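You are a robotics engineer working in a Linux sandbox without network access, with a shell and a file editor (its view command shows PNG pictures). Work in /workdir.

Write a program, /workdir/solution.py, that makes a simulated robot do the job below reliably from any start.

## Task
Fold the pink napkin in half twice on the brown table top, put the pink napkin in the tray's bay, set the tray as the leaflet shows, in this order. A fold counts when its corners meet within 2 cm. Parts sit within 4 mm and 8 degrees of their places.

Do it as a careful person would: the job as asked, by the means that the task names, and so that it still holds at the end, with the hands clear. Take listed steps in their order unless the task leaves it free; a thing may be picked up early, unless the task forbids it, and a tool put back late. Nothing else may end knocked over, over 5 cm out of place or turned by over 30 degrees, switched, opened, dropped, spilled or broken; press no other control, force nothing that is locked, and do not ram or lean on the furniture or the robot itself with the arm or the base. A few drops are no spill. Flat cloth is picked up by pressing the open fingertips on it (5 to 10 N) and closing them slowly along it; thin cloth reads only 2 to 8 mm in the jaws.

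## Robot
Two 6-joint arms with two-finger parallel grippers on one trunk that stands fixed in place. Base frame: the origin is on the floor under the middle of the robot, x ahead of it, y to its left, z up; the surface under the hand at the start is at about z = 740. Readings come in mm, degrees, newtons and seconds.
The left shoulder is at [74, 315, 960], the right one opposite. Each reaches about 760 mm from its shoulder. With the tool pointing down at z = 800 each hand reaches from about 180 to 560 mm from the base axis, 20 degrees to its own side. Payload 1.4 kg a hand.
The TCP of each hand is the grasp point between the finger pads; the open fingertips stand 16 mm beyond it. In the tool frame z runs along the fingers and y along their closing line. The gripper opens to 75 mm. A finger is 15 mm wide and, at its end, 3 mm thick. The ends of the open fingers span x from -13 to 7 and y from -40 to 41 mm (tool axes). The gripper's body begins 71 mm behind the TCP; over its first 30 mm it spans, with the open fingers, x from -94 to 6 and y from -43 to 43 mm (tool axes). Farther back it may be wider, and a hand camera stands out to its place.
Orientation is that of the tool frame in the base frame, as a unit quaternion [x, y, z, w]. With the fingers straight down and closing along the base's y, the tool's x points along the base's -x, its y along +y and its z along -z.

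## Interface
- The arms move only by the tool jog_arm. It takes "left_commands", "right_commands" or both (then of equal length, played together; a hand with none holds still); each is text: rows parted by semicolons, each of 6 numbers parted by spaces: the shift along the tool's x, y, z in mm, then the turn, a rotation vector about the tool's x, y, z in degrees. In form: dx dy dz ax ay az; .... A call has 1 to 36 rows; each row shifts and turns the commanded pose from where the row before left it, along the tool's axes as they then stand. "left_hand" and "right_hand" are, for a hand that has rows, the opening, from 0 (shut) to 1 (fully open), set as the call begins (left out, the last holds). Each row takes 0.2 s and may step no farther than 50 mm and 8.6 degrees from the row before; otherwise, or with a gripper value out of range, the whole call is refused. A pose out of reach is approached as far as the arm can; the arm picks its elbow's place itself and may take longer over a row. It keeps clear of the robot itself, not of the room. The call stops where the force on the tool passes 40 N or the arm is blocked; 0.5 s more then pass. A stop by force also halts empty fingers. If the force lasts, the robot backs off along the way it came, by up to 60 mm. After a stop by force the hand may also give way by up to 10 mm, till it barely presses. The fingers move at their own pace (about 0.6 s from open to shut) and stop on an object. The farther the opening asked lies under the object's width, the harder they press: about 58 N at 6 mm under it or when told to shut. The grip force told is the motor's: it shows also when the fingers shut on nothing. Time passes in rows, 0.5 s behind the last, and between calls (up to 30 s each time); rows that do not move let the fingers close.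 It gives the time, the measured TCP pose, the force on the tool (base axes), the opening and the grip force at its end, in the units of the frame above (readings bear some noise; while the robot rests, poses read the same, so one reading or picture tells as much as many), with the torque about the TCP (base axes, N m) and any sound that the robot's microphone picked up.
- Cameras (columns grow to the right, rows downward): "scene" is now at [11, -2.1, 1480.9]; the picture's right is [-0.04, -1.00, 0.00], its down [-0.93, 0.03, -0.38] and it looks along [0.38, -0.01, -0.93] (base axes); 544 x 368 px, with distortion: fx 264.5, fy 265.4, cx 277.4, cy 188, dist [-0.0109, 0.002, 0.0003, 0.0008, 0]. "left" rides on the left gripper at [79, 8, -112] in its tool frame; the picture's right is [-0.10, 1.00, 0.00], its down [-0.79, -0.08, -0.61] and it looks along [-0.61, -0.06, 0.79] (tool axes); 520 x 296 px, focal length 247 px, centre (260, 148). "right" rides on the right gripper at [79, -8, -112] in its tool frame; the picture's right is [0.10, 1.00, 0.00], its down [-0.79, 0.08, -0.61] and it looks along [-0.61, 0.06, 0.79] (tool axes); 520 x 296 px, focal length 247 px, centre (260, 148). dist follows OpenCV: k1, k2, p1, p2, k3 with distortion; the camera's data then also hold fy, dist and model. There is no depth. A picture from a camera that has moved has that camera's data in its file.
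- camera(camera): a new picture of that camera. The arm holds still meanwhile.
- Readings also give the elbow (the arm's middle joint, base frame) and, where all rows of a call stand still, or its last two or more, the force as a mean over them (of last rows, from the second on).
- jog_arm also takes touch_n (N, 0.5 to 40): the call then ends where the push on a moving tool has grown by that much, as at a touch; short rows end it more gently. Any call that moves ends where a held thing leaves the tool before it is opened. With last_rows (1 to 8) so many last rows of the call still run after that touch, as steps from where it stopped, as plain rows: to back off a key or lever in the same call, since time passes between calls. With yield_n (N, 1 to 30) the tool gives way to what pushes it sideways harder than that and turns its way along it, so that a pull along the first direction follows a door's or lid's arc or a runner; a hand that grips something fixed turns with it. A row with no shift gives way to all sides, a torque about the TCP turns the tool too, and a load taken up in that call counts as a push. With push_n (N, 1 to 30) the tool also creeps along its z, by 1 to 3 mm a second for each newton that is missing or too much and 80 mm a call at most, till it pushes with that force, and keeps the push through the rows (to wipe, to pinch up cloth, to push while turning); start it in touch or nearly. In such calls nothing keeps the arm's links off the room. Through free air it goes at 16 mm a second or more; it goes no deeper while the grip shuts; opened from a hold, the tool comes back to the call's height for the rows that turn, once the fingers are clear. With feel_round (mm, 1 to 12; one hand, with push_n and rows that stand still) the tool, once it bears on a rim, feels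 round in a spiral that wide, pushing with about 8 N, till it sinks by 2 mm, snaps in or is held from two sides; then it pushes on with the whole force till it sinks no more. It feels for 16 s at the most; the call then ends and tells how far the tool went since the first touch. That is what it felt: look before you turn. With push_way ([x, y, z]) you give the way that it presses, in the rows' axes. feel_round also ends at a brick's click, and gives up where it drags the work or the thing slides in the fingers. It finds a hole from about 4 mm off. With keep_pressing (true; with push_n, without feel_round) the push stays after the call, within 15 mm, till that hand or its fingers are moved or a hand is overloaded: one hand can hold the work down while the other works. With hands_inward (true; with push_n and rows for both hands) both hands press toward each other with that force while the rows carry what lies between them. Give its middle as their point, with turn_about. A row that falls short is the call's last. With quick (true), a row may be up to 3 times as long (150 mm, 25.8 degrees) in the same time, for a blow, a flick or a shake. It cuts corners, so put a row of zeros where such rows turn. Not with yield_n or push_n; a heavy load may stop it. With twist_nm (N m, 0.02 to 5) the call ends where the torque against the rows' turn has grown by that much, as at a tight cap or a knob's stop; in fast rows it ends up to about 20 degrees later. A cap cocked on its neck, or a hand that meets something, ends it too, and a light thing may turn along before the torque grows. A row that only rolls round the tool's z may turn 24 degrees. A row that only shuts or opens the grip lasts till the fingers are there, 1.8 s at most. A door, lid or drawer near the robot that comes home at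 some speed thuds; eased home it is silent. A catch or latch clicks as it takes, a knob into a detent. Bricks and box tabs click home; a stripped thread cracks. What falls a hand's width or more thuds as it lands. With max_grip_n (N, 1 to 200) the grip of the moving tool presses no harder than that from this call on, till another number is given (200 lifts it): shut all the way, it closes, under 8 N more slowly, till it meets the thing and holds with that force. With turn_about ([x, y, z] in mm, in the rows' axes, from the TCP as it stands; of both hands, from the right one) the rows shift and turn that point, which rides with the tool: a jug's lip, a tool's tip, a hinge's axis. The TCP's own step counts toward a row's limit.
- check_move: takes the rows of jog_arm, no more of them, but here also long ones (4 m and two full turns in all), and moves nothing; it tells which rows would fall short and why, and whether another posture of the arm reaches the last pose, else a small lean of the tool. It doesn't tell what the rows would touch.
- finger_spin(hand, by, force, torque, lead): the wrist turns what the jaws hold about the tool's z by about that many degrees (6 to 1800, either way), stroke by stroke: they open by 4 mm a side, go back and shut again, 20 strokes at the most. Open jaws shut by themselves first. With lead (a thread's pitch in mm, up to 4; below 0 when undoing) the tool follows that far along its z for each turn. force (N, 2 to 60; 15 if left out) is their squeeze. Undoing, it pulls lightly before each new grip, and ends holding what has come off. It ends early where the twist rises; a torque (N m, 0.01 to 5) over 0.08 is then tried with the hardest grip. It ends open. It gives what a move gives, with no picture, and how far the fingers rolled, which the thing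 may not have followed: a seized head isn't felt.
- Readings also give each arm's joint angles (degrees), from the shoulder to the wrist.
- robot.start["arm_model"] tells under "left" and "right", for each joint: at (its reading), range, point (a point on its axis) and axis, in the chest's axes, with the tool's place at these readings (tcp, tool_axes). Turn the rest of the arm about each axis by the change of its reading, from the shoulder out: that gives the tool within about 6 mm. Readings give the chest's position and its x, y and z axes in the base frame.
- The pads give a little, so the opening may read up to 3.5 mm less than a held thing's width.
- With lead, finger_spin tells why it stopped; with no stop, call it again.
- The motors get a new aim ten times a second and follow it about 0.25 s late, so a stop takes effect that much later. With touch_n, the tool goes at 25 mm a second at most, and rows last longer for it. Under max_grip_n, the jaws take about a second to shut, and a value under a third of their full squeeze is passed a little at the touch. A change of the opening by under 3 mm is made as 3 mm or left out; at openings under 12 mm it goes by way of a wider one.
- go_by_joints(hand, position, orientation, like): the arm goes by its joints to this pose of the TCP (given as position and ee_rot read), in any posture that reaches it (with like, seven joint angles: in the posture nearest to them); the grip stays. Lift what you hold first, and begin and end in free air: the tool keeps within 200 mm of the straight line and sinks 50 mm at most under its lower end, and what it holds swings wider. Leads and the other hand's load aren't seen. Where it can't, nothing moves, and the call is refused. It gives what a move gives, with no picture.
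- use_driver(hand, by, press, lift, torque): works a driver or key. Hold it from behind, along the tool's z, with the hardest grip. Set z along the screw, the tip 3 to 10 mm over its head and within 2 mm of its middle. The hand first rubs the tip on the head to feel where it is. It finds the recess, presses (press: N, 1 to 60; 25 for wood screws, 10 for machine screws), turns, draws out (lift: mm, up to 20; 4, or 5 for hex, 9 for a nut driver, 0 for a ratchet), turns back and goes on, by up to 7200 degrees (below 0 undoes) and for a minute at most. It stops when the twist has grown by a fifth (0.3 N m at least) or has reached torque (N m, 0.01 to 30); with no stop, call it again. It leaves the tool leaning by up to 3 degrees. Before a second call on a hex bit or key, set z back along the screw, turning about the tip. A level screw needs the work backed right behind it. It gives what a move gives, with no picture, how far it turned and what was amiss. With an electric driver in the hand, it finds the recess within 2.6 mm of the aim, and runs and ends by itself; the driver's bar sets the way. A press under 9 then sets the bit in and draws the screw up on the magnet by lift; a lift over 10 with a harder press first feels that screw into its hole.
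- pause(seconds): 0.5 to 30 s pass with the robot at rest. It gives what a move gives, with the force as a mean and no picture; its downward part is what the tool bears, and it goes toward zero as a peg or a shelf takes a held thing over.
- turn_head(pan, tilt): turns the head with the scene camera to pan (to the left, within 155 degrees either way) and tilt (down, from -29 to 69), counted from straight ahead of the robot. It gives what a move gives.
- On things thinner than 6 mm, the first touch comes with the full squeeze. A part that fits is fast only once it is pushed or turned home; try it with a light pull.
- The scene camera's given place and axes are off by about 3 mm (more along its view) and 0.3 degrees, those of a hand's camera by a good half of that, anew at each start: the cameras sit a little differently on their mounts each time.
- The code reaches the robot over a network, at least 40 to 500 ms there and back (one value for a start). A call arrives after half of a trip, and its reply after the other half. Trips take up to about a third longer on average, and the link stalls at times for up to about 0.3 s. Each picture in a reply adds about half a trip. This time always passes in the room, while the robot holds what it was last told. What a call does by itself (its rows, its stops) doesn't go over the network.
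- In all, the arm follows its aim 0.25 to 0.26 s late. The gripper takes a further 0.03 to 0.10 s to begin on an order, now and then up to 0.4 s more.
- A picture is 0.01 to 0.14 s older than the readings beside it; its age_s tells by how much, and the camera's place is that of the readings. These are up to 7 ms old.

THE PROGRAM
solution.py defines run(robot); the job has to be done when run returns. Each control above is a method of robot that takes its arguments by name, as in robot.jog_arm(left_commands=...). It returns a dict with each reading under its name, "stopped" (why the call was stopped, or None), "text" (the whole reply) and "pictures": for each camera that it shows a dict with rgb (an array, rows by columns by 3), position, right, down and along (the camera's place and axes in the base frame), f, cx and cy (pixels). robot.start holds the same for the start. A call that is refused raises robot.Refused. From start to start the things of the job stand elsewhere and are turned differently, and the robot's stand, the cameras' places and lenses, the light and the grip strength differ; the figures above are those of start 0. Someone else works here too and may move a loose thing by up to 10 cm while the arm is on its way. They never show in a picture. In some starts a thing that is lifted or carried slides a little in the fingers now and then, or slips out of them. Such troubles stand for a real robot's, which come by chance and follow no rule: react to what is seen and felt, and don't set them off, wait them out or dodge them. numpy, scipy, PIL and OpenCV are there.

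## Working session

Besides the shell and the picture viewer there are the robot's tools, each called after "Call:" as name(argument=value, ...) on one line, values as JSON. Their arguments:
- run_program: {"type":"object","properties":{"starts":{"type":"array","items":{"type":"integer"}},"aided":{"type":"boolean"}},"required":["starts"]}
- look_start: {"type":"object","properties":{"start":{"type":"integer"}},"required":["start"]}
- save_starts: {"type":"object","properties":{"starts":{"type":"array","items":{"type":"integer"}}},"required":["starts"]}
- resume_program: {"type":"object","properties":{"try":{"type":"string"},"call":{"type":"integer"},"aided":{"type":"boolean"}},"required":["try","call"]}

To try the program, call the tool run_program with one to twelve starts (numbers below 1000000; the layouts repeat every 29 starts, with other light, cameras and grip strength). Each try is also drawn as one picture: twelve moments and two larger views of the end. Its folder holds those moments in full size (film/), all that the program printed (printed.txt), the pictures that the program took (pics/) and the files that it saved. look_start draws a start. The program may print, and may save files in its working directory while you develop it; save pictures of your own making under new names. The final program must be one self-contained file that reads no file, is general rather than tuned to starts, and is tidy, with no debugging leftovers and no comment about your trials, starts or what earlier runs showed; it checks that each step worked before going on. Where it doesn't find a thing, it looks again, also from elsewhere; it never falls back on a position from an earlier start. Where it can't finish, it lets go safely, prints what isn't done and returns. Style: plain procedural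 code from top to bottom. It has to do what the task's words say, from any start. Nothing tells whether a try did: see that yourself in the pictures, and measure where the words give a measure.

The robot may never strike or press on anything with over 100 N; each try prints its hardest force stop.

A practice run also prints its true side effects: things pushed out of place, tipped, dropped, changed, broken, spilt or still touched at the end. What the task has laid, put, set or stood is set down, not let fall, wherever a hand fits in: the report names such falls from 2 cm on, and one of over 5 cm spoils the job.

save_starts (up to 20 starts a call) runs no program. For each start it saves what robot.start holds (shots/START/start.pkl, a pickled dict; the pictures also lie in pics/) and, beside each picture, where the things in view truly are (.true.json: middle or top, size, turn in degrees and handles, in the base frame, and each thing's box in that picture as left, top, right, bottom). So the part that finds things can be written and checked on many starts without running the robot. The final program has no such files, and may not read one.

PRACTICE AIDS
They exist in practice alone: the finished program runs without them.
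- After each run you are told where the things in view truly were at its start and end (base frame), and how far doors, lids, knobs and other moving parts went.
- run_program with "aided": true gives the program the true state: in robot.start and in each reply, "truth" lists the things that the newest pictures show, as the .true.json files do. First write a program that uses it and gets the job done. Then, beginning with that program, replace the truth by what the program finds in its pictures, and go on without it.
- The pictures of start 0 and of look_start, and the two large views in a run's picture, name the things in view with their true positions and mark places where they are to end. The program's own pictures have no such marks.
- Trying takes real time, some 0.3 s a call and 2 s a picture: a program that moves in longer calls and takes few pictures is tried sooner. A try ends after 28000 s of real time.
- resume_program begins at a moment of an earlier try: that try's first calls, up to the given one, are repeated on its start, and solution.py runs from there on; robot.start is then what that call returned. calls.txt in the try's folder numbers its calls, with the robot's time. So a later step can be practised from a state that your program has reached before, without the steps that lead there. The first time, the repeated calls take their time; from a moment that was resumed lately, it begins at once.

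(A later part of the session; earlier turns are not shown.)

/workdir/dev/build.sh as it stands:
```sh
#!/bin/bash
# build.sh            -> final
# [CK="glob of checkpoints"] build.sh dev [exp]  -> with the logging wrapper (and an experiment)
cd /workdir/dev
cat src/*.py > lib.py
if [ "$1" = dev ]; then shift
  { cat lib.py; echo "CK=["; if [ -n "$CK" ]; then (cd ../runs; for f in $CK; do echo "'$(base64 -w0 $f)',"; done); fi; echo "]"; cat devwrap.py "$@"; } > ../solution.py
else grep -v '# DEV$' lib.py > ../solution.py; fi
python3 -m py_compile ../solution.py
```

```bash
cd /workdir/dev; cat src/20_plan.py; cat devwrap.py
```

```text
# ---------------------------------------------------------------- shapes and free space

# The round things as (height, radius) from the foot up.
PROFILE = {
    'flute': [(0, 19), (20, 19), (65, 22.5), (85, 22.5), (118, 20.5)],
    'sleeve': [(0, 30.3), (44, 30.3)],
    'bottle': [(0, 26), (100, 26), (135, 13), (170, 11.5), (184, 13)],
    'vase': [(0, 16), (50, 16), (72, 8), (84, 9)],
    'rose': [(0, 2.7), (94, 2.7), (108, 17), (116, 15)],
    'block': [(0, 39), (43, 39)],
}
# A finger's sections as (z, least x, thickness) in the tool frame.
FINGER = np.array([(16, -9, 3), (4, -17, 4.5), (-8, -27, 7), (-20, -40, 11), (-32, -55, 16),
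                   (-44, -74, 22), (-56, -88, 24), (-68, -88, 24)], float)
# Middles of the balls that make up the wrist, in the knuckle's frame.
KNUCKLE = np.array([(-37, 0, 0), (-37, 0, 45), (0, 0, 35), (0, 0, 60)], float)
# In the tray's frame, whose origin lies on the table under its middle.
TRAY_HALF, TRAY_WALL, TRAY_FLOOR = np.array([140.0, 132.0]), 20.0, 8.0
RAIL_FRONT, RAIL_TOP = 63.7, 28.0
HOLE_X = 101.9
HOLES = {'left flute': (102.0, 19.7), 'sleeve': (32.0, 30.7), 'vase': (-39.05, 16.73),
         'right flute': (-102.0, 19.7)}


def height_of(kind):
    return PROFILE[kind][-1][0]


def radius_at(kind, height):
    return np.interp(height, *np.transpose(PROFILE[kind]))


def finger_points(width, side):
    return np.array([(x, side * (width / 2 + out), z) for z, least, thick in FINGER
                     for x in np.linspace(least, 6, int((6 - least) / 16) + 2)
                     for out in (0, thick)])


def hand_balls(width):
    """The gripper with its camera as balls (x, y, z, radius) in the tool frame."""
    balls = [(*point, 0) for side in (1, -1) for point in finger_points(width, side)]
    balls += [(x, y, -76, 14) for x in (-80, -56, -32, -8) for y in (-32, -11, 11, 32)]
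    balls += [(-44, 0, z, 34) for z in (-105, -135)] + [(-44, 0, -166, 45)]
    balls += [(x, 0, -132, 9) for x in (0, 20, 40, 60)]
    balls += [(x, y, z, 11) for x, z in ((77, -127), (94, -114), (98, -120), (82, -133))
              for y in (-20, 0, 20)]
    return np.array(balls, float)


def load_balls(load):
    """What the hand holds as balls in the tool frame."""
    heights = np.linspace(0, height_of(load.kind), int(height_of(load.kind) / 20) + 2)
    points = [radius_at(load.kind, z) * level(angle) + z * UP
              for z in heights for angle in range(0, 360, 36)]
    return np.c_[carried(load.pose, np.array(points)), np.zeros(len(points))]


def gap_to_thing(thing, points):
    local = (points - place_of(thing.pose)) @ thing.pose[:3, :3]
    along = local[..., 2]
    radius = np.maximum(radius_at(thing.kind, along - 3), radius_at(thing.kind, along + 3))
    aside = np.hypot(local[..., 0], local[..., 1]) - radius
    beyond = np.maximum(-along, along - height_of(thing.kind))
    return np.where((aside > 0) & (beyond > 0), np.hypot(aside, beyond), np.maximum(aside, beyond))


def gap_to_box(pose, low, high, points):
    local = (points - place_of(pose)) @ pose[:3, :3]
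    return np.maximum(low - local, local - high).max(-1)


def gap_to_fittings(points):
    """Distance to the robot's base plate, the leaflet and the tray."""
    gaps = [gap_to_box(np.eye(4), [-200, -430, 850], [160, 430, 872], points),
            gap_to_box(WORLD.leaflet @ turn(Y, 36), [0, -215, -20], [200, 215, 335], points),
            gap_to_box(WORLD.tray, [*-TRAY_HALF, -9], [*TRAY_HALF, TRAY_WALL], points),
            gap_to_box(WORLD.tray, [RAIL_FRONT, -TRAY_HALF[1], -9], [*TRAY_HALF, RAIL_TOP], points)]
    return np.min(gaps, 0)


def body_points(hand, poses, width, load=None):
    """Middles and radii of the balls that make up hand, load and forearm at each pose."""
    balls = hand_balls(width)
    if load is not None:
        balls = np.vstack([balls, load_balls(load)])
    elbow, wrist, knuckle, _ = chain(hand, joints_for(hand, poses))
    forearm = np.stack([place_of(wrist + share * (elbow - wrist)) for share in (0, 0.2, 0.4, 0.7)], -2)
    links = [carried(poses, balls[:, :3]), forearm, carried(knuckle, KNUCKLE)]
    return np.concatenate(links, -2), np.r_[balls[:, 3], np.full(4 + len(KNUCKLE), 43)]


def gap_between(first, second):
    """The least distance between two sets of balls."""
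    (points, radii), (others, other_radii) = ((p[..., r > 0, :], r[r > 0]) for p, r in (first, second))
    spans = norm(points[..., :, None, :] - others[..., None, :, :], axis=-1)
    return (spans - radii[:, None] - other_radii).min((-1, -2))


def clearance(hand, poses, width=JAWS, load=None, but=(), table=0.0, fittings=0.0, other=None):
    """Room around the arm at each pose. The table and the fittings count as that much farther.

    The other hand stands where it is, or at the poses given.
    """
    points, radii = body_points(hand, poses, width, load)
    gaps = [points[..., 2] - TABLE + table, gap_to_fittings(points) + fittings]
    gaps += [gap_to_thing(thing, points) for thing in WORLD.things
             if not any(thing is one for one in but)]
    room = (np.min(gaps, 0) - radii).min(-1)
    elbow = place_of(chain(hand, joints_for(hand, poses))[0])
    upper_arm = root(hand) + np.array([[0, -60], [0, 0], [0.2, 0], [0.4, 0], [0.6, 0]]) @ np.stack([elbow - root(hand), 0 * elbow + UP], -2)
    room = np.minimum(room, gap_between((points[..., :-8, :], radii[:-8]), (upper_arm, np.full(5, 58))))
    other = tool(OTHER[hand]) if other is None else other
    if norm(place_of(poses) - place_of(other), axis=-1).min(initial=999) < 500:
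        room = np.minimum(room, gap_between((points, radii), body_points(OTHER[hand], other, width)))
    return np.where(leeway(hand, poses) > 2, room, -99)


def route(hand, goal, room):
    """The shortest way, keeping low with a load, that leaves this much room."""
    arm, start = ARM[hand], tool(hand)
    ends = place_of(np.array([start, goal]))
    end_room = clearance(hand, np.array([start, goal]), arm.width, arm.load, table=12)
    rng = np.random.default_rng(len(WORLD.things))
    ways = [(0, [start, goal])]
    for spread in rng.uniform(0, 1, 1500):
        top = ends[:, 2].min() + rng.uniform(0, 300) * spread ** 0.5
        way = [start]
        for share, pose in zip((0, 0.5, 1), (start, line(start, goal, count=2)[0], goal)):
            point = place_of(pose) + rng.normal(0, (130 if share == 0.5 else 35) * spread, 3)
            point[2] = max(top, place_of(pose)[2])
            if arm.load is None and share != 0.5:
                pose = pose @ turn(Y, rng.normal(0, 25 * spread)) @ turn(Z, rng.normal(0, 25 * spread))
            way.append(shift(point - place_of(pose)) @ pose)
        way.append(goal)
        length = norm(np.diff(place_of(np.array(way)), axis=0), axis=1).sum()
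        ways.append((length + 150 * spread + (4 * (top - ends[:, 2].min()) if arm.load else 0), way))
    for _, way in sorted(ways, key=lambda entry: entry[0]):
        if leeway(hand, np.array(way[1:])).min() < 2:
            continue
        path = lines(way, 16)
        from_ends = norm(place_of(path)[:, None] - ends, axis=-1)
        need = np.minimum(room, (np.maximum(end_room, -8) - 2 + 0.12 * from_ends).min(1))
        if all((clearance(hand, path[k::4], arm.width, arm.load, table=12) >= need[k::4]).all()
               for k in range(min(4, len(path)))):
            return way
    return None


def travel(hand, goal, within=None, rooms=(25, 15, 8), **options):
    """Go to a pose around all that stands on the table."""
    for room in rooms:
        way = route(hand, goal, room)
        if way:
            if not follow({hand: lines(way, 20 if ARM[hand].load else 32)}, **options):
                return False
            if within:
                settle({hand: goal}, within)
            return True
    return False


def parking_pose(hand):
    return tool_pose([230, 480 * SIDE[hand], 1020], 45 * SIDE[hand], 20)


def park(hand):
    """Take the hand up and out of the head camera's view."""
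    if norm(place_of(tool(hand) - parking_pose(hand))) > 30:
        if not travel(hand, parking_pose(hand)):
            raise GiveUp('the %s hand finds no way up from the table' % hand)
        renew_aim(hand)


def rise_from_start():
    """Before anything is known: straight up, then aside, high above the table."""
    ways = {}
    for hand in SIDE:
        start = tool(hand)
        high = tool_pose([*place_of(start)[:2], 1025], bearing(hand, place_of(start)) / 2, 20)
        ways[hand] = lines([start, high, parking_pose(hand)])
    follow(ways, left_hand=1.0, right_hand=1.0)
    for hand in SIDE:
        renew_aim(hand)


# ================= DEV
import pickle, time, copy, traceback
np.set_printoptions(precision=1,suppress=True,linewidth=170)
LOG=[];TRUTH={}
class Proxy:
    def __init__(s,r):
        s.r=r;s.start=r.start;s.Refused=r.Refused;s.n=0;s.note('start',{},dict(r.start))
    def note(s,name,kw,r):
        r={k:v for k,v in r.items()}
        if 'clock' in r: s.last=r
        for t in r.get('truth') or []:
            k=t['name'].split()[-1];c=t.get('centre',t.get('top'))
            if k=='flute':
                ks=[q for q in ('flute','flute2') if q in TRUTH]
                d=[norm(np.subtract(TRUTH[q]['centre'],c)) for q in ks]
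                k=ks[int(np.argmin(d))] if d and (min(d)<60 or len(d)==2) else ('flute2' if d else 'flute')
            TRUTH[k]=t
        LOG.append((name,kw,r,copy.deepcopy(ARM)))
    def __getattr__(s,name):
        def f(**kw):
            s.n+=1
            try: r=getattr(s.r,name)(**kw)
            except s.Refused as e:
                LOG.append((name,kw,{'refused':str(e)},None));dbg('REFUSED',name,str(e)[:150]);raise
            s.note(name,kw,r)
            if r.get('stopped'): dbg('STOPPED',r['stopped'],{k:v for k,v in kw.items() if 'comm' not in k})
            return r
        return f
DBG=[]
def dbg(*a):
    DBG.append('#%d t%.0f '%(WORLD.robot.n,WORLD.robot.last['clock'])+' '.join(('%.1f'%x if isinstance(x,float) else str(x)) for x in a))
def checkpoint(tag):
    w={k:v for k,v in vars(WORLD).items() if k!='robot'}
    pickle.dump((WORLD.robot.n,ARM,w,TRUTH),open('ck_%s.pkl'%tag,'wb'));dbg('CHECKPOINT',tag)
def truth_world():
    WORLD.things=[]
    for k,t in TRUTH.items():
        kind=k.rstrip('2');c=np.array(t.get('centre',t.get('top')))
        if kind in PROFILE:
            WORLD.things.append(Record(kind=kind,pose=shift(c)@turn(Z,t['yaw'])@turn(Y,t['tilt'])@shift([0,0,-height_of(kind)/2])))
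        if kind=='tray': WORLD.tray=shift([*c[:2],TABLE])@turn(Z,t['yaw']+90)
        if kind=='leaflet': WORLD.leaflet=shift([*c[:2],TABLE])@turn(Z,t['yaw']+90)@shift([-96,0,0])
_run=globals().get('run')
def run(robot):
    WORLD.robot=Proxy(robot)
    try: (globals().get('body') or _run)(WORLD.robot)
    except Exception: print(traceback.format_exc()[-900:])
    finally:
        pickle.dump(LOG,open('log.pkl','wb'));open('dbg.txt','w').write('\n'.join(DBG)+'\n')
LAYOUT={(603,378):0,(278,215):1,(583,229):2,(562,297):3,(503,307):4,(424,164):5,(528,261):6,(493,328):7,(749,272):8,(621,155):9,(356,279):10,(326,409):11,(502,239):12,(342,347):13,(661,153):14,(300,249):15,(758,259):16,(437,183):17,(525,255):18,(363,192):19,(657,259):20,(432,391):21,(733,363):22,(296,235):23,(618,318):24,(591,390):25,(444,197):26,(335,436):27,(672,304):28}
def layout():
    c=TRUTH['bottle']['centre'][:2];return LAYOUT[min(LAYOUT,key=lambda k:norm(np.subtract(k,c)))]
def nap(tag=''):
    t=TRUTH['napkin'];c=np.array(t['own_corners']);dbg(tag,'NAP',c.astype(int).tolist(),'top',t['top_z'],'open',t['lies_open']);return c
def prologue(robot,survey=True):
    start_arms(robot.start)
    rise_from_start()
    take_readings(robot.turn_head(pan=0,tilt=60))
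    v=look('scene');truth_world();find_fittings(v)
    outline=on_plane(v,napkin_edge(v),TABLE+1.5)
    calibrate('left',outline)
    ty=WORLD.tray[1,3];tx=WORLD.tray[0,3]
    for tg,p in (([tx-80,ty+680,780],-10),([tx+170,ty+680,780],0)):
        if survey: peek('left',np.array(tg),0,p,0,400)
    park('left')
    calibrate('right',outline)
    park('right')
    checkpoint('cal')
def restore():
    import base64
    st=WORLD.robot.start;cks=[pickle.loads(base64.b64decode(c)) for c in CK]
    n,arm,w,t=min(cks,key=lambda c:sum(norm(place_of(chain(h,c[1][h].joints)[-1])-st[h+'_position']) for h in SIDE) if 'left_position' in st else 0)
    for a in arm.values():
        if not hasattr(a,'push'): a.push=np.zeros(3)
    ARM.update(arm);vars(WORLD).update(w);TRUTH.update(t);WORLD.robot.n=n
def gaps(tag=''):
    T=nap(tag);d=norm(T[:,None,:2]-T[None,:,:2],axis=-1);dbg('GAPS',d[np.triu_indices(4,1)].round())
```

```bash
cd /workdir/dev; cat src/30_vision.py src/34_find.py
```

```text
# ---------------------------------------------------------------- pictures

def camera_pose(view, errors):
    return true_pose(view.camera, view.joints, errors) @ shift(errors[9:]) @ view.mount


def project(view, points, pose=None):
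    local = carried(inv(view.pose if pose is None else pose), points.reshape(-1, 3))
    flat = local[:, :2] / np.maximum(local[:, 2:], 1)
    flat = flat * (1 + view.bulge * np.minimum((flat ** 2).sum(1, keepdims=True), 3))
    return (flat * view.focal + view.centre).reshape(points.shape[:-1] + (2,))


def on_plane(view, pixels, height, pose=None):
    """Where the rays of these pixels meet a level plane."""
    pose = view.pose if pose is None else pose
    flat = (pixels - view.centre) / view.focal
    flat = flat / (1 + view.bulge * (flat ** 2).sum(-1, keepdims=True))
    rays = flat @ pose[:3, :2].T + pose[:3, 2]
    return place_of(pose) + rays * (height - pose[2, 3]) / np.minimum(rays[..., 2:], -0.02)


def sample(image, pixels, outside=0.0):
    grid = pixels.reshape(-1, pixels.shape[-2], 2).astype(np.float32)
    values = cv2.remap(image.astype(np.float32), grid, None, cv2.INTER_LINEAR,
                       borderMode=cv2.BORDER_CONSTANT, borderValue=(outside,) * 4)
    return values.reshape(pixels.shape[:-1] + image.shape[2:])


def covered(view, point_sets, grow=0):
    """The mask of the convex hulls of these point sets."""
    mask = np.zeros(view.rgb.shape[:2], np.uint8)
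    for points in point_sets:
        pixels = np.clip(project(view, points), -3000, 3000).round().astype(np.int32)
        cv2.fillConvexPoly(mask, cv2.convexHull(pixels), 1)
    return cv2.dilate(mask, np.ones((2 * grow + 1,) * 2, np.uint8)) > 0


def look(camera):
    """A picture with its camera's true pose and a mask of what the own fingers hide."""
    raw = WORLD.robot.camera(camera=camera)['pictures'][camera]
    pose = shift(raw['position'])
    pose[:3, :3] = np.transpose([raw['right'], raw['down'], raw['along']])
    view = Record(camera=camera, rgb=np.asarray(raw['rgb'], np.float32), pose=pose,
                  focal=np.array([raw['f'], raw.get('fy', raw['f'])]),
                  centre=np.array([raw['cx'], raw['cy']]), bulge=raw.get('dist', [0])[0])
    view.hidden = np.zeros(view.rgb.shape[:2], bool)
    if camera in ARM:
        arm = ARM[camera]
        view.joints, view.mount = arm.joints, inv(chain(camera, arm.joints)[-1]) @ pose
        view.pose = camera_pose(view, arm.errors)
        fingers = [finger_points(arm.width, side) for side in (1, -1)]
        pieces = [points[abs(points[:, 2] - z) < 7] for points in fingers for z in FINGER[1:, 0] + 6]
        pieces.append(np.array(list(product((-88, 8), (-50, 50), (-62, -90)))))
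        view.hidden = covered(view, [carried(tool(camera), points) for points in pieces], 7)
    return view


def find_edges(view, image, pixels, normals, reach, blocked=None):
    """Along each normal, where the image rises most steeply, and by how much a pixel."""
    steps = np.arange(-reach - 0.5, reach + 0.51, 0.25)
    spots = pixels[:, None] + steps[:, None] * normals[:, None]
    values = sample(image, spots)
    slopes = values[:, 4:] - values[:, :-4]
    best = slopes.argmax(1)
    good = sample(view.hidden if blocked is None else blocked, spots, 1.0).max(1) == 0
    good &= (best > 0) & (best < slopes.shape[1] - 1)
    return pixels + steps[2:-2][best, None] * normals, slopes.max(1) * good


def tints(view, blur=0.8):
    """Log ratios of red to green and of blue to green, and the log brightness."""
    logs = np.log(cv2.GaussianBlur(view.rgb, (0, 0), blur) + 4)
    return np.dstack([logs[..., 0] - logs[..., 1], logs[..., 2] - logs[..., 1], logs.mean(-1)])


# ---------------------------------------------------------------- the napkin's outline

def napkin_mask(view):
    red, blue, _ = np.moveaxis(tints(view), -1, 0)
    pink = (red + blue > 0.11) & (blue > -0.1) & (red > 0.1) & (red < 0.6) & ~view.hidden
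    pink = cv2.morphologyEx(pink.astype(np.uint8), cv2.MORPH_OPEN, np.ones((3, 3)))
    count, labels, stats, _ = cv2.connectedComponentsWithStats(pink, connectivity=4)
    sizes = stats[1:, cv2.CC_STAT_AREA]
    return np.isin(labels, 1 + np.flatnonzero(sizes > max(150, 0.08 * sizes.max(initial=0))))


def napkin_edge(view):
    """Pixels along the napkin's outline, in order."""
    mask = napkin_mask(view)
    contours = cv2.findContours(mask.astype(np.uint8), cv2.RETR_EXTERNAL, cv2.CHAIN_APPROX_NONE)[0]
    if not contours:
        return np.zeros((0, 2))
    pixels = np.vstack(contours)[:, 0].astype(float)
    rise = np.gradient(cv2.GaussianBlur(mask.astype(np.float32), (0, 0), 2))
    inward = unit(sample(np.dstack(rise[::-1]), pixels))
    image = cv2.GaussianBlur(view.rgb[..., 0] + view.rgb[..., 2], (0, 0), 0.7)
    pixels, steep = find_edges(view, image, pixels, inward, 3)
    return pixels[steep > 0.35 * np.percentile(steep, 80) + 3]


# ---------------------------------------------------------------- calibration

def outline_field(outline):
    """A function that gives the signed distance of points from a closed outline."""
    middle = outline.mean(0)[:2]
    mask = np.zeros((1400, 1400), np.uint8)
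    cv2.fillPoly(mask, [((outline[:, :2] - middle) * 32 + 700 * 16).round().astype(np.int32)], 1, shift=4)
    field = cv2.distanceTransform(1 - mask, cv2.DIST_L2, 0) - cv2.distanceTransform(mask, cv2.DIST_L2, 0)
    field = cv2.GaussianBlur(field.astype(float) / 2, (0, 0), 4)
    return lambda points: map_coordinates(
        field, ((points[:, :2] - middle) * 2 + 700).T[::-1], order=1, mode='nearest')


def fit_errors(hand, views, outline):
    """Fit the arm's errors so that its views of the napkin agree with the head camera's.

    The head camera's outline is coarse, so it may swell as a whole and at each of some knots.
    """
    field, middle, knots = outline_field(outline), outline.mean(0), np.arange(0, 360, 12)
    spread = np.r_[np.full(6, 3.0), 6, 6, 4, np.full(3, 1.7), 2.0, np.full(len(knots), 0.8)]

    def misses(guess):
        gaps = []
        for view in views:
            points = on_plane(view, view.edge, TABLE + 1.5, camera_pose(view, guess[:12]))
            swell = guess[12] + np.interp(heading(points - middle), knots, guess[13:], period=360)
            sharpness = 100 * (view.pose[2, 3] - TABLE) / ((points - place_of(view.pose)) ** 2).sum(1)
            gaps.append((field(points) - swell) * sharpness)
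        return np.r_[np.concatenate(gaps), 0.4 * guess / spread]

    guess = np.zeros(len(spread))
    for scale in (10, 3, 1, 0.3):
        guess = least_squares(lambda g: soften(misses(g), scale, len(spread)), guess,
                              x_scale=spread, ftol=1e-3, max_nfev=25).x
    return guess[:12], 3 * np.median(abs(misses(guess)[:-len(spread)]))


def soften(misses, scale, priors=0):
    """Residuals whose squares give a Cauchy loss; the last ones, the priors, stay as they are."""
    soft = np.sign(misses) * scale * np.sqrt(np.log1p((misses / scale) ** 2))
    return np.where(np.arange(len(misses)) < len(misses) - priors, soft, misses)


def peek(hand, target, yaw=0, pitch=5, roll=0, distance=360, room=45):
    """A picture that has the target between the fingertips, from about this side."""
    tries = np.array(list(product((0, -20, 20, -45, 45), (0, 10, 20, 30, 45, -10), (0, 50, 100, 160, -40))))
    back = CAMERA + (distance + tries[:, 2:]) * unit(np.array([-0.52, 0, 0.85]))
    poses = tool_pose(target, bearing(hand, target) + yaw + tries[:, 0], pitch + tries[:, 1], roll) @ shift(-back)
    cost = abs(tries) @ [1, 1, 0.2]
    usable = (clearance(hand, poses) > room) & (leeway(hand, poses) > 7)
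    for pose in poses[usable][cost[usable].argsort()][:3]:
        if travel(hand, pose, rooms=(room, 0.7 * room)):
            return look(hand)
    return None


def calibrate(hand, outline):
    """Find the arm's errors from pictures of the flat napkin."""
    middle, views = (outline.max(0) + outline.min(0)) / 2, []
    for side in ((0, 5, 0), (45, 25, 0), (0, 35, 0), (-45, 25, 0), (0, 15, -60), (0, -15, 0), (0, 15, 60)):
        view = peek(hand, middle, *side)
        if view:
            view.edge = napkin_edge(view)[::3]
            views += [view] * (len(view.edge) > 40)
    if len(views) < 4:
        return False
    ARM[hand].errors, miss = fit_errors(hand, views, outline)
    dbg('cal', hand, len(views), ARM[hand].errors, 'miss %.2f' % miss)  # DEV
    return miss < 1.5


# ---------------------------------------------------------------- table, leaflet and tray

def cells(low, high, size):
    """The middles of a grid on the table, indexed by x and y."""
    x, y = np.meshgrid(*(np.arange(a, b + 0.01, size) for a, b in zip(low, high)), indexing='ij')
    return np.dstack([x, y, np.full_like(x, TABLE)])


def match_shape(view, image, height, shape, yaws):
    """The level pose at which the image is highest within a shape and lowest around it."""
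    grid, patch = cells((100, -750), (1060, 750), 4), cells((-280, -280), (280, 280), 4)
    photo = sample(image, project(view, grid + height * UP), float(np.median(image)))
    found = []
    for yaw in yaws:
        inside, outside = shape(*np.moveaxis(carried(turn(Z, -yaw), patch)[..., :2], -1, 0))
        score = cv2.filter2D(photo, -1, inside / inside.sum() - outside / outside.sum())
        score = score[40:-40, 40:-100]
        found.append((score.max(), yaw, grid[40:-40, 40:-100].reshape(-1, 3)[score.argmax()]))
    score, yaw, point = max(found, key=lambda entry: entry[0])
    return shift(point) @ turn(Z, yaw), score


def leaflet_shape(x, y):
    """The white foot of the leaflet, whose frame lies in the middle of its front edge."""
    inside = (x > 0) & (x < 70) & (abs(y) < 205) & ((x < 20) | (abs(y) > 170))
    return inside, ((x < 0) & (x > -20) & (abs(y) < 210)) | ((x > 0) & (x < 70) & (abs(abs(y) - 255) < 25))


def tray_shape(x, y):
    beyond = np.maximum(abs(x) - TRAY_HALF[0], abs(y) - TRAY_HALF[1])
    hole = np.any([np.hypot(x - HOLE_X, y - at) < radius for at, radius in HOLES.values()], 0)
    return (beyond < 0) & ((beyond > -30) | (x > RAIL_FRONT)) & ~hole, ((beyond > 8) & (beyond < 32)) | hole


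def rail_edges():
    """Points on the edges of the rail's top in the tray's frame, and the way into the wood."""
    around, across, along = level(np.arange(0, 360, 7.5)), np.linspace(-125, 125, 50), np.linspace(70, 135, 16)
    edges = [([HOLE_X, at, 0] + radius * around, around) for at, radius in HOLES.values()]
    edges += [(np.c_[0 * across + x, across, 0 * across], [way, 0, 0])
              for x, way in ((RAIL_FRONT, 1), (TRAY_HALF[0], -1))]
    edges += [(np.c_[along, 0 * along + side * TRAY_HALF[1], 0 * along], [0, -side, 0]) for side in (1, -1)]
    return (np.vstack([points for points, _ in edges]) + RAIL_TOP * UP,
            np.vstack([np.broadcast_to(way, points.shape) for points, way in edges]))


def picture_normals(view, points, ways, tangents):
    """Unit vectors in the picture across an edge, toward the side that ways points to."""
    pixels = project(view, points)
    across = unit(project(view, points + 0.3 * tangents) - pixels)[..., ::-1] * [1, -1]
    return across * np.sign((across * (project(view, points + 0.3 * ways) - pixels)).sum(-1, keepdims=True))


def fit_tray(view, pose, blocked=None):
    """Refine the tray's pose by the edges of its rail. Also gives how many edge points agree."""
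    points, ways = rail_edges()
    image = cv2.GaussianBlur(100 * np.log(view.rgb[..., :2].mean(-1) + 10), (0, 0), 0.7)
    spread, change = np.array([8, 8, 3, 0.7, 0.7, 3]), np.zeros(6)
    pivot = shift([HOLE_X, 0, RAIL_TOP])
    scale = view.focal[0] / norm(place_of(pose @ pivot) - place_of(view.pose))

    def moved(step):
        return pose @ pivot @ step_pose(step) @ inv(pivot)

    for reach in np.maximum(np.array([10, 7, 4, 2.5, 1.5]) * scale, 1.5):
        now = moved(change)
        spots, inward = carried(now, points), ways @ now[:3, :3].T
        normals = picture_normals(view, spots, inward, np.cross(inward, UP))
        found, steep = find_edges(view, image, project(view, spots), normals, reach, blocked)
        good = steep > 2.5

        def misses(step):
            return ((project(view, carried(moved(step), points)) - found) * normals).sum(1)[good]

        change = least_squares(lambda step: soften(np.r_[misses(step), step / spread], reach / 5, 6), change).x
    return moved(change), int((abs(misses(change)) < 0.6).sum())


def levelled(pose):
    return shift([*place_of(pose)[:2], TABLE]) @ turn(Z, heading(pose[:3, 0]))


def find_fittings(view):
    """Table, leaflet and tray in a picture of the head camera."""
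    red, blue, bright = np.moveaxis(tints(view), -1, 0)
    grid = cells((150, -400), (450, 400), 4)
    warmth = np.median(np.minimum(sample(red, project(view, grid)), 0.25), 1)
    WORLD.table_front = grid[2 + (warmth[4:] - warmth[:-4]).argmax(), 0, 0]
    WORLD.leaflet, white = match_shape(view, bright - 2 * abs(red), 0, leaflet_shape, range(-24, 25, 3))
    yellow = np.maximum(red / 2 - blue, np.median((red / 2 - blue)[80:180, 140:400]))
    tray, oak = match_shape(view, yellow + 0.1 * bright, 24, tray_shape, range(-24, 25, 3))
    tray, agree = fit_tray(view, tray)
    WORLD.tray = levelled(tray)
    dbg('fittings', WORLD.table_front, 'leaf', pose_step(WORLD.leaflet)[[0, 1, 5]], '%.2f' % white, 'tray', pose_step(WORLD.tray)[[0, 1, 5]], '%.2f' % oak, agree)  # DEV
    return agree > 100
```

```bash
cd /workdir/dev; cat src/40_napkin.py; echo ------; cat x6.py; echo -----; cat x7.py; echo ----; cat off.py mont.py; ls ../runs; ls ../runs/023*; cat ../shots/0/pics/000_scene.true.json | head -c 3000
```

```text
# ---------------------------------------------------------------- the napkin

def corners_of(outline):
    """Near left, near right, far right and far left corner of an oblong outline."""
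    yaw = (cv2.minAreaRect(outline[:, :2].astype(np.float32))[2] + 45) % 90 - 45
    return outline[(outline @ level(yaw + np.array([135, -135, -45, 45])).T).argmax(0)]


def tip_pose(point, yaw, pitch):
    """The tool pose whose fingertips touch down at this point."""
    pose = tool_pose(point, yaw, pitch)
    lean = (UP @ pose[..., :3, :3])[..., :1]
    return pose @ shift(np.array([1.5, 0, 0]) - FINGERTIP + np.clip(lean / 0.1, -1, 1) * [7.5, 0, 0])


def leaning(pose, toward, angle):
    """The pose with the hand leant over toward a level direction, about its fingertips."""
    tip = place_of(pose @ shift(FINGERTIP))
    return shift(tip) @ step_pose(np.r_[0, 0, 0, np.cross(UP, toward) * angle]) @ shift(-tip) @ pose


def press_down(grips, force):
    """From just above these poses, press the fingertips down without tilting the hands."""
    follow({hand: line(tool(hand), raised(grip, 8), count=4) for hand, grip in grips.items()})
    follow({hand: line(raised(grip, 8), raised(grip, -2), count=4) for hand, grip in grips.items()}, free=False)
    for hand in grips:
        ARM[hand].push = -force * UP
    follow({hand: [raised(grip, -2)] for hand, grip in grips.items()}, free=False)


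def lift_off(hands, height=22):
    for hand in hands:
        ARM[hand].push = np.zeros(3)
    follow({hand: line(tool(hand), raised(tool(hand), height), count=5) for hand in hands}, free=False)
    for hand in hands:
        renew_aim(hand)


def pinch(grips, force=7):
    """Pinch up the cloth under the open hands."""
    press_down(grips, force)
    dbg('pressed', [(pose_step(inv(g) @ tool(h))[:5], ARM[h].force) for h, g in grips.items()])  # DEV
    jog({hand: np.zeros((14, 6)) for hand in grips}, push_n=force, **{hand + '_hand': 0.0 for hand in grips})
    dbg('closed', [(pose_step(inv(g) @ tool(h))[:5], ARM[h].width, ARM[h].squeeze) for h, g in grips.items()])  # DEV


def fold_poses(grip, hang, toward, advance, lean):
    """Pinch, lift till both halves hang, lay them down with the crease leading, and draw off."""
    end = shift(advance * toward + 7 * UP) @ grip
    return np.array([grip,
                     leaning(raised(grip, hang + 15), toward, lean / 2),
                     leaning(shift((hang + 8) * UP - (hang + 25) * toward) @ end, toward, lean),
                     leaning(end, toward, lean),
                     leaning(shift(30 * toward + 3 * UP) @ end, toward, lean),
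                     leaning(shift(35 * toward + 45 * UP) @ end, toward, lean / 2)])


def axes_of(corners):
    """The napkin's middle, and its extent away from the robot and to the left."""
    return corners.mean(0), [-0.5, -0.5, 0.5, 0.5] @ corners, [0.5, -0.5, -0.5, 0.5] @ corners


def plan_fold(corners, opening, landing_x):
    """The best way for the two hands to fold near and far edge together."""
    middle, ahead, aside = axes_of(corners)
    hang, toward, plans = (norm(ahead) - opening) / 2, -unit(ahead), []
    wide = norm(aside) > 240
    holds = product((25, 40, 55), (25,), (0, 10, 20), (0, 10, 20)) if wide else ((25, 25, p, p) for p in (30, 35))
    for (*insets, left, right), x, lean in product(holds, range(-120, 61, 30), (30, 15)):
        advance = middle[0] - (landing_x + x) + norm(ahead) / 4 - opening / 2
        keys = {hand: fold_poses(tip_pose(middle + side * (aside / 2 - inset * unit(aside)), heading(ahead) - 90 * side, pitch), hang, toward, advance, lean)
                for (hand, side), inset, pitch in zip(SIDE.items(), insets, (left, right))}
        landing = middle + np.array([(advance + reach) * toward + side * aside / 2 for side in (1, -1) for reach in (opening / 2, -hang - 10)])
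        slack = min(leeway(hand, keys[hand]).min() for hand in SIDE)
        if slack > 3 and room_on_table(landing) > 0:
            cost = 0.3 * (left + right) + sum(insets) - 0.6 * lean + 0.15 * abs(x) - 1.5 * min(slack, 12)
            plans.append((cost, keys, np.r_[insets, left, right, x, lean, slack]))
    best = -99
    for cost, keys, info in sorted(plans, key=lambda plan: plan[0]):
        paths = {hand: np.concatenate([line(a, b, count=4) for a, b in zip(poses, poses[1:])]) for hand, poses in keys.items()}
        room = min(clearance(hand, paths[hand], 12, table=14, other=paths[OTHER[hand]]).min() for hand in SIDE)
        best = max(best, room)
        if room > 12:
            dbg('fold plan', info, 'room', room)  # DEV
            return keys
    dbg('no plan', len(plans), best)  # DEV
    return None


def room_on_table(corners):
    """How far a patch with these corners keeps from the table's front edge and all that stands there."""
    shares = np.array([np.outer([u, 1 - u], [v, 1 - v]).ravel() for u, v in product(np.linspace(0, 1, 12), repeat=2)])
    points = shares @ corners + 8 * UP
    gaps = [points[:, 0] - WORLD.table_front + 12, gap_to_fittings(points)]
    return np.min(gaps + [gap_to_thing(thing, points) for thing in WORLD.things])
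------

def seen():
    C=corners_of(on_plane(*(lambda v:(v,napkin_edge(v)))(look('scene')),TABLE+2));dbg('seen',C[:,:2].round().tolist());C[:,2]=TABLE+1;return C
def approach(G,w):
    for h,g in G.items():
        open_to(h,w)
        if not travel(h,raised(g,28),within=2): raise GiveUp('no way')
def lens(): c=np.array(TRUTH['napkin']['own_corners']);return np.array([norm(c[k]-c[k-1]) for k in (1,3,0,2)]).round()
def fold(C,w,x,force=7):
    K=plan_fold(C,w,x)
    if K is None: WORLD.things=[];K=plan_fold(C,w,x)
    G={h:k[0] for h,k in K.items()};approach(G,w);pinch(G,force);dbg('lens near far left right',lens());lift_off(G,12)
    for h in G: look(h)
    if min(ARM[h].width for h in G)<.8: raise GiveUp('pinch')
    out=2*unit(place_of(G['left']-G['right']));K={h:shift(SIDE[h]*out)@k for h,k in K.items()}
    follow({h:np.concatenate([line(tool(h),k[1],count=14),line(k[1],k[2],count=10)]) for h,k in K.items()});nap('hang');look('left')
    follow({h:line(k[2],k[3],count=24) for h,k in K.items()})
    jog({h:np.zeros((3,6)) for h in G},**{h+'_hand':16/JAWS for h in G})
    follow({h:np.concatenate([line(k[3],k[4],count=6),line(k[4],k[5],count=4)]) for h,k in K.items()})
    for h in G: park(h)
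    gaps('folded')
def slide(h,a,b,w=75,force=7):
    approach({h:a},w);press_down({h:a},force)
    follow({h:raised(line(a,b,12),-2)},free=False);lift_off([h]);park(h);gaps('slid')
def quarter(xs):
    for _ in range(3):
        m,ahead,aside=axes_of(seen());long=max(ahead,aside,key=norm);a=(heading(long)+90)%180-90
        to=np.array([xs,WORLD.tray[1,3]+132+150,m[2]])
        if abs(a)<10 and abs(m[0]-xs)<25: return
        h='right' if m[1]<0 else 'left';b=bearing(h,m)
        p=[p for p in range(0,41,5) if min(leeway(h,tip_pose(q,b+y,p)) for y in (-a/2,a/2) for q in (m,to))>8][0];dbg('turn',h,a,'pitch',p)
        slide(h,tip_pose(m,b+a/2,p),tip_pose(to,b-a/2,p))
def body(robot):
    restore()
    xs=WORLD.table_front+180
    fold(seen(),30,xs);checkpoint('fold1')
    quarter(xs);checkpoint('turned')
    fold(seen(),75,WORLD.tray[0,3]-35,9);checkpoint('fold2');m,_,_=axes_of(seen())
    peek('right',m,0,5,0,260,30);park('right')
-----

def C(): return np.array(TRUTH['napkin']['own_corners'])
def lens(c): return np.array([norm(c[0]-c[1]),norm(c[2]-c[3])])
def trial(h,y,inset,w,force,pitch,yaw=0):
    c=C();p=np.array([c[:,0].min()-inset,c[:,1].mean()+y,TABLE+1]);g=tip_pose(p,yaw,pitch)
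    open_to(h,w)
    if not travel(h,raised(g,28),within=2): dbg('no way');return
    press_down({h:g},force);f=ARM[h].force[2]
    jog({h:np.zeros((14,6))},push_n=force,**{h+'_hand':0.0})
    dbg('y%d in%d w%d F%d(%.0f) p%d'%(y,inset,w,force,f,pitch),'width',ARM[h].width,ARM[h].squeeze,'bottom,top',lens(c)-lens(C()),'top',TRUTH['napkin']['top_z']-740,pose_step(inv(g)@tool(h))[:4]);look(h)
    jog({h:np.zeros((14,6))},push_n=force,**{h+'_hand':min(w+10,75)/JAWS})
    lift_off([h]);dbg('    after',lens(C()),TRUTH['napkin']['top_z']-740)
def body(robot):
    restore();WORLD.things=[t for t in WORLD.things];park('left');park('right')
    trial('right',-100,25,40,10,10)
    trial('right',0,25,75,10,15)
    trial('right',-50,25,75,18,15)
    trial('right',-110,25,60,3,10)
    trial('right',0,125,50,10,0)
----
import sys; sys.path.insert(0,'/workdir/dev')
import lib as L, numpy as np, pickle, cv2, json, copy, time
from lib import *
from mont import mont
from lg import shot, get
np.set_printoptions(precision=1,suppress=True,linewidth=170)
L.dbg=lambda *a: print(*[('%.1f'%x if isinstance(x,float) else x) for x in a])
class One:
    def __init__(s,r): s.r=r
    def camera(s,camera): return s.r
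def load(run): return pickle.load(open(f'/workdir/runs/{run}/log.pkl','rb'))
def views(run,cam=None):
    o=[]
    for i,(name,kw,r,arm) in enumerate(load(run)):
        if name=='camera' and (cam is None or kw['camera']==cam):
            ARM.update(arm);WORLD.robot=One(r);v=look(kw['camera']);v.n=i;v.truth=r.get('truth');v.arm=arm;o.append(v)
    return o
def shotview(s,cam='scene'):
    d,th=shot(s);start_arms(d);WORLD.robot=One(d);return look(cam),th
def bgr(v,k=1): return cv2.resize(v.rgb[...,::-1].astype(np.uint8),None,fx=k,fy=k,interpolation=cv2.INTER_CUBIC)
def dots(im,px,k=1,c=(0,255,0),r=1):
    for p in np.reshape(px,(-1,2)):
        if abs(p).max()<5000: cv2.circle(im,tuple(((p+.5)*k-.5).round().astype(int).tolist()),r,c,-1)
    return im
def world_from_shot(s):
    "truth world of a saved start; hands parked"
    d,th=shot(s);start_arms(d)
    for h in SIDE: ARM[h].joints=joints_for(h,parking_pose(h))
    WORLD.things=[];nap=None
    for t in th:
        kind=t['name'].split()[-1];c=np.array(t.get('centre',t.get('top')))
        if kind in PROFILE: WORLD.things.append(Record(kind=kind,pose=shift(c)@turn(Z,t['yaw'])@turn(Y,t['tilt'])@shift([0,0,-height_of(kind)/2])))
        if kind=='tray': WORLD.tray=shift([*c[:2],TABLE])@turn(Z,t['yaw']+90)
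        if kind=='napkin': nap=np.array(t['own_corners'])
    lf=[t for t in th if t['name']=='leaflet']
    WORLD.leaflet=shift([*lf[0]['centre'][:2],TABLE])@turn(Z,lf[0]['yaw']+90)@shift([-96,0,0]) if lf else shift([nap[:,0].max()+25,nap[:,1].mean(),TABLE])
    WORLD.table_front=WORLD.tray[0,3]-180
    return nap
import sys, cv2, numpy as np
def mont(files, cols, out, scale=1.0, crop=None):
    ims=[]
    for f in files:
        im=cv2.imread(f) if isinstance(f,str) else f
        if crop: im=im[crop[1]:crop[3],crop[0]:crop[2]]
        im=cv2.resize(im,None,fx=scale,fy=scale,interpolation=cv2.INTER_CUBIC)
        ims.append(im)
    h=max(i.shape[0] for i in ims); w=max(i.shape[1] for i in ims)
    rows=(len(ims)+cols-1)//cols
    M=np.zeros((rows*h,cols*w,3),np.uint8)
    for k,im in enumerate(ims):
        M[k//cols*h:k//cols*h+im.shape[0],k%cols*w:k%cols*w+im.shape[1]]=im
    cv2.imwrite(out,M)
if __name__=='__main__':
    mont(sys.argv[4:],int(sys.argv[2]),sys.argv[1],float(sys.argv[3]))
003_start0
004_start0
005_start2
006_start1
006_start2
006_start3
007_start2
007_start4
007_start8
008_start2
008_start4
008_start8
009_start11
009_start22
009_start3
009_start7
010_start9
011_start19
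011_start4
012_start19
012_start4
013_start18
013_start20
013_start21
013_start24
014_start11
014_start2
014_start23
014_start48
015_start2
016_start2
017_start2
018_start23
019_start2
020_start23
021_start23
022_start2
023_start48
calls.txt
dbg.txt
film
film.png
log.pkl
pics
printed.txt
solution.py
{"time_s": 0.0, "things": [{"name": "pink napkin", "centre": [425.0, 104.0, 740.0], "corners": [[584.0, 265.0, 741.0], [260.0, 274.0, 741.0], [258.0, -50.0, 741.0], [581.0, -59.0, 742.0]], "top_z": 742.0, "own_corners": [[260.0, 274.0, 741.0], [258.0, -50.0, 741.0], [581.0, -59.0, 742.0], [584.0, 265.0, 741.0]], "lies_open": 1.0, "box": [180, 114, 290, 208]}, {"name": "brown table top", "top": [590.0, 100.0, 740.0], "size": [1280.0, 740.0], "yaw": -90.0}, {"name": "tray's bay", "top": [365.0, -225.0, 748.0], "size": [250.0, 196.0], "yaw": -90.0}, {"name": "toasting flute", "centre": [416.0, 327.0, 799.0], "size": [47.0, 45.0, 118.0], "yaw": -170.0, "tilt": 0, "foot_top_z": [740.0, 858.0], "box": [145, 135, 174, 167]}, {"name": "copper bottle sleeve", "centre": [311.0, 423.0, 762.0], "size": [61.0, 61.0, 44.0], "yaw": -159.0, "tilt": 0, "foot_top_z": [740.0, 784.0], "box": [114, 179, 142, 203]}, {"name": "slim vase", "centre": [288.0, 340.0, 782.0], "size": [32.0, 32.0, 84.0], "yaw": -84.0, "tilt": 0, "foot_top_z": [740.0, 824.0], "box": [143, 186, 164, 206]}, {"name": "toasting flute", "centre": [604.0, 490.0, 799.0], "size": [47.0, 45.0, 118.0], "yaw": 100.0, "tilt": 0, "foot_top_z": [740.0, 858.0], "box": [100, 85, 133, 120]}, {"name": "small sparkling wine bottle", "centre": [603.0, 378.0, 832.0], "size": [52.0, 52.0, 184.0], "yaw": 172.0, "tilt": 0, "foot_top_z": [740.0, 924.0], "box": [128, 69, 167, 121]}, {"name": "silk rose", "centre": [280.0, 249.0, 750.0], "size": [34.0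, 34.0, 116.0], "yaw": 36.0, "tilt": 83, "foot_top_z": [720.0, 779.0], "box": [171, 186, 206, 212]}, {"name": "rose block", "centre": [410.0, 485.0, 761.0], "size": [56.0, 56.0, 43.0], "yaw": -90.0, "tilt": 0, "foot_top_z": [740.0, 783.0], "box": [99, 151, 128, 174]}, {"name": "oak toast tray", "centre": [400.0, -225.0, 754.0], "size": [264.0, 280.0, 28.0], "yaw": -90.0, "tilt": 0, "foot_top_z": [740.0, 768.0], "box": [300, 118, 395, 204]}]}
```

View /workdir/start0/pics/000_scene.png

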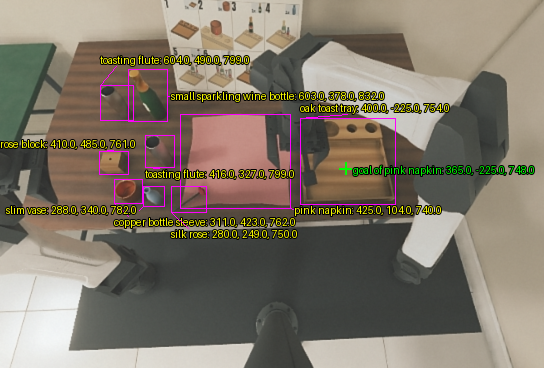

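```bash
cd /workdir/dev; sed -i 's/    if K is None: WORLD.things=\[\];K=plan_fold(C,w,x)/    if K is None: raise GiveUp("no plan")/; s/fold(seen(),30,xs)/fold(seen(),55,xs)/' x6.py; sed -i 's/        if room > 12:/        if room > 7:/; s/product((25, 40, 55), (25,), (0, 10, 20), (0, 10, 20))/product((35, 50), (35,), (0, 10, 20), (0, 10, 20))/' src/40_napkin.py; CK="01[34]*/ck_cal.pkl" ./build.sh dev x6.py; cat ../runs/023_start48/printed.txt | head; cat lg.py
```

```text
Traceback (most recent call last):
  File "solution.py", line 883, in run
    try: (globals().get('body') or _run)(WORLD.robot)
         ~~~~~~~~~~~~~~~~~~~~~~~~~~~~~~~^^^^^^^^^^^^^
  File "solution.py", line 950, in body
    fold(seen(),30,xs);checkpoint('fold1')
    ~~~~^^^^^^^^^^^^^^
  File "solution.py", line 928, in fold
    if min(ARM[h].width for h in G)<.8: raise GiveUp('pinch')
                                        ^^^^^^^^^^^^^^^^^^^^^
import sys; sys.path.insert(0,'/workdir/dev')
import pickle, numpy as np, cv2
from kin import *
from mont import mont
np.set_printoptions(precision=2,suppress=True,linewidth=170)
def views(run):
    L=pickle.load(open(f'/workdir/runs/{run}/log.pkl','rb'));o=[]
    for name,kw,r,last in L:
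        if name=='camera': o.append((kw['camera'],r['pictures'][kw['camera']],last,r.get('truth')))
    return o
def axes(c): return np.array([c['right'],c['down'],c['along']]).T
def proj(c,P):
    p=(np.asarray(P,float)-c['position'])@axes(c);x=p[...,0]/p[...,2];y=p[...,1]/p[...,2]
    if 'dist' in c:
        k1,k2,p1,p2,k3=c['dist'];r=x*x+y*y;g=1+k1*r+k2*r*r+k3*r**3
        x,y=x*g+2*p1*x*y+p2*(r+2*x*x),y*g+p1*(r+2*y*y)+2*p2*x*y
    return np.stack([x*c['f']+c['cx'],y*c.get('fy',c['f'])+c['cy']],-1)
def ortho(c,x0,x1,y0,y1,z,s=1):
    X,Y=np.meshgrid(np.arange(x1,x0,-s),np.arange(y1,y0,-s),indexing='ij')
    uv=proj(c,np.stack([X,Y,X*0+z],-1)).astype(np.float32)
    return cv2.remap(np.ascontiguousarray(c['rgb'][...,::-1]),uv[...,0],uv[...,1],cv2.INTER_CUBIC)
import json
def shot(s):
    d=pickle.load(open(f'/workdir/shots/{s}/start.pkl','rb'));th={}
    for c in ['scene','left','right']:
        for t in json.load(open(f'/workdir/shots/{s}/pics/000_{c}.true.json'))['things']:
            th[(t['name'],tuple(t.get('centre',t.get('top'))))]=t
    return d,list(th.values())
def get(th,n): return [t for t in th if t['name'].endswith(n)]
```

Call:
resume_program(try="014_start2", call=41, aided=true)

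```text
start 2: the program ran to its end; ended at 291 s after 96 calls; force stops 0; side effects: none; picture: runs/024_start2/film.png
truly, at the start (base frame, mm): pink napkin middle [458.0, -47.0, 740.0], its own corners [[290.0, 119.0, 741.0], [295.0, -205.0, 741.0], [618.0, -205.0, 742.0], [613.0, 117.0, 741.0]], 100% lying open; brown table top top [640.0, -50.0, 740.0], turned -90.0 degrees; tray's bay top [415.0, -375.0, 748.0], turned -90.0 degrees; toasting flute middle [422.0, 195.0, 799.0], turned 22.0 degrees; copper bottle sleeve middle [312.0, 185.0, 762.0], turned -170.0 degrees; slim vase middle [331.0, 293.0, 782.0], turned 145.0 degrees; toasting flute middle [482.0, 460.0, 799.0], turned -135.0 degrees; small sparkling wine bottle middle [583.0, 229.0, 832.0], turned 134.0 degrees; silk rose middle [473.0, 407.0, 749.0], turned -99.0 degrees; rose block middle [460.0, 335.0, 761.0], turned -90.0 degrees; oak toast tray middle [450.0, -375.0, 754.0], turned -90.0 degrees
truly, at the end (base frame, mm): pink napkin middle [412.0, -72.0, 746.0], its own corners [[500.0, -117.0, 752.0], [451.0, -119.0, 741.0], [405.0, -135.0, 741.0], [468.0, -134.0, 752.0]], 23% lying open; brown table top top [640.0, -50.0, 740.0], turned -90.0 degrees; tray's bay top [415.0, -375.0, 748.0], turned -90.0 degrees; toasting flute middle [422.0, 195.0, 799.0], turned 22.0 degrees; copper bottle sleeve middle [312.0, 185.0, 762.0], turned -170.0 degrees; slim vase middle [331.0, 293.0, 782.0], turned 145.0 degrees; toasting flute middle [482.0, 460.0, 799.0], turned -135.0 degrees; small sparkling wine bottle middle [583.0, 229.0, 832.0], turned 134.0 degrees; silk rose middle [473.0, 407.0, 749.0], turned -99.0 degrees; rose block middle [460.0, 335.0,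 761.0], turned -90.0 degrees; oak toast tray middle [450.0, -375.0, 754.0], turned -90.0 degrees
```

Call:
resume_program(try="013_start20", call=41, aided=true)

```text
start 20: the program ran to its end; ended at 317 s after 97 calls; force stops 0; side effects: none; picture: runs/025_start20/film.png
truly, at the start (base frame, mm): pink napkin middle [507.0, 47.0, 740.0], its own corners [[335.0, 209.0, 741.0], [347.0, -114.0, 741.0], [669.0, -108.0, 742.0], [659.0, 214.0, 741.0]], 100% lying open; brown table top top [640.0, 50.0, 740.0], turned -90.0 degrees; tray's bay top [415.0, -275.0, 748.0], turned -90.0 degrees; toasting flute middle [548.0, 333.0, 799.0], turned 32.0 degrees; copper bottle sleeve middle [320.0, 359.0, 762.0], turned 152.0 degrees; slim vase middle [305.0, 267.0, 782.0], turned 170.0 degrees; toasting flute middle [582.0, 415.0, 799.0], turned -24.0 degrees; small sparkling wine bottle middle [657.0, 259.0, 832.0], turned 19.0 degrees; silk rose middle [396.0, 414.0, 749.0], turned 11.0 degrees; rose block middle [460.0, 435.0, 761.0], turned -90.0 degrees; oak toast tray middle [450.0, -275.0, 754.0], turned -90.0 degrees
truly, at the end (base frame, mm): pink napkin middle [410.0, -12.0, 750.0], its own corners [[450.0, 21.0, 741.0], [497.0, 7.0, 746.0], [511.0, 36.0, 744.0], [466.0, 30.0, 741.0]], 25% lying open; brown table top top [640.0, 50.0, 740.0], turned -90.0 degrees; tray's bay top [415.0, -275.0, 748.0], turned -90.0 degrees; toasting flute middle [548.0, 333.0, 799.0], turned 32.0 degrees; copper bottle sleeve middle [320.0, 359.0, 762.0], turned 152.0 degrees; slim vase middle [305.0, 267.0, 782.0], turned 170.0 degrees; toasting flute middle [582.0, 415.0, 799.0], turned -24.0 degrees; small sparkling wine bottle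 middle [657.0, 259.0, 832.0], turned 19.0 degrees; silk rose middle [396.0, 414.0, 749.0], turned 11.0 degrees; rose block middle [460.0, 435.0, 761.0], turned -90.0 degrees; oak toast tray middle [450.0, -275.0, 754.0], turned -90.0 degrees
```

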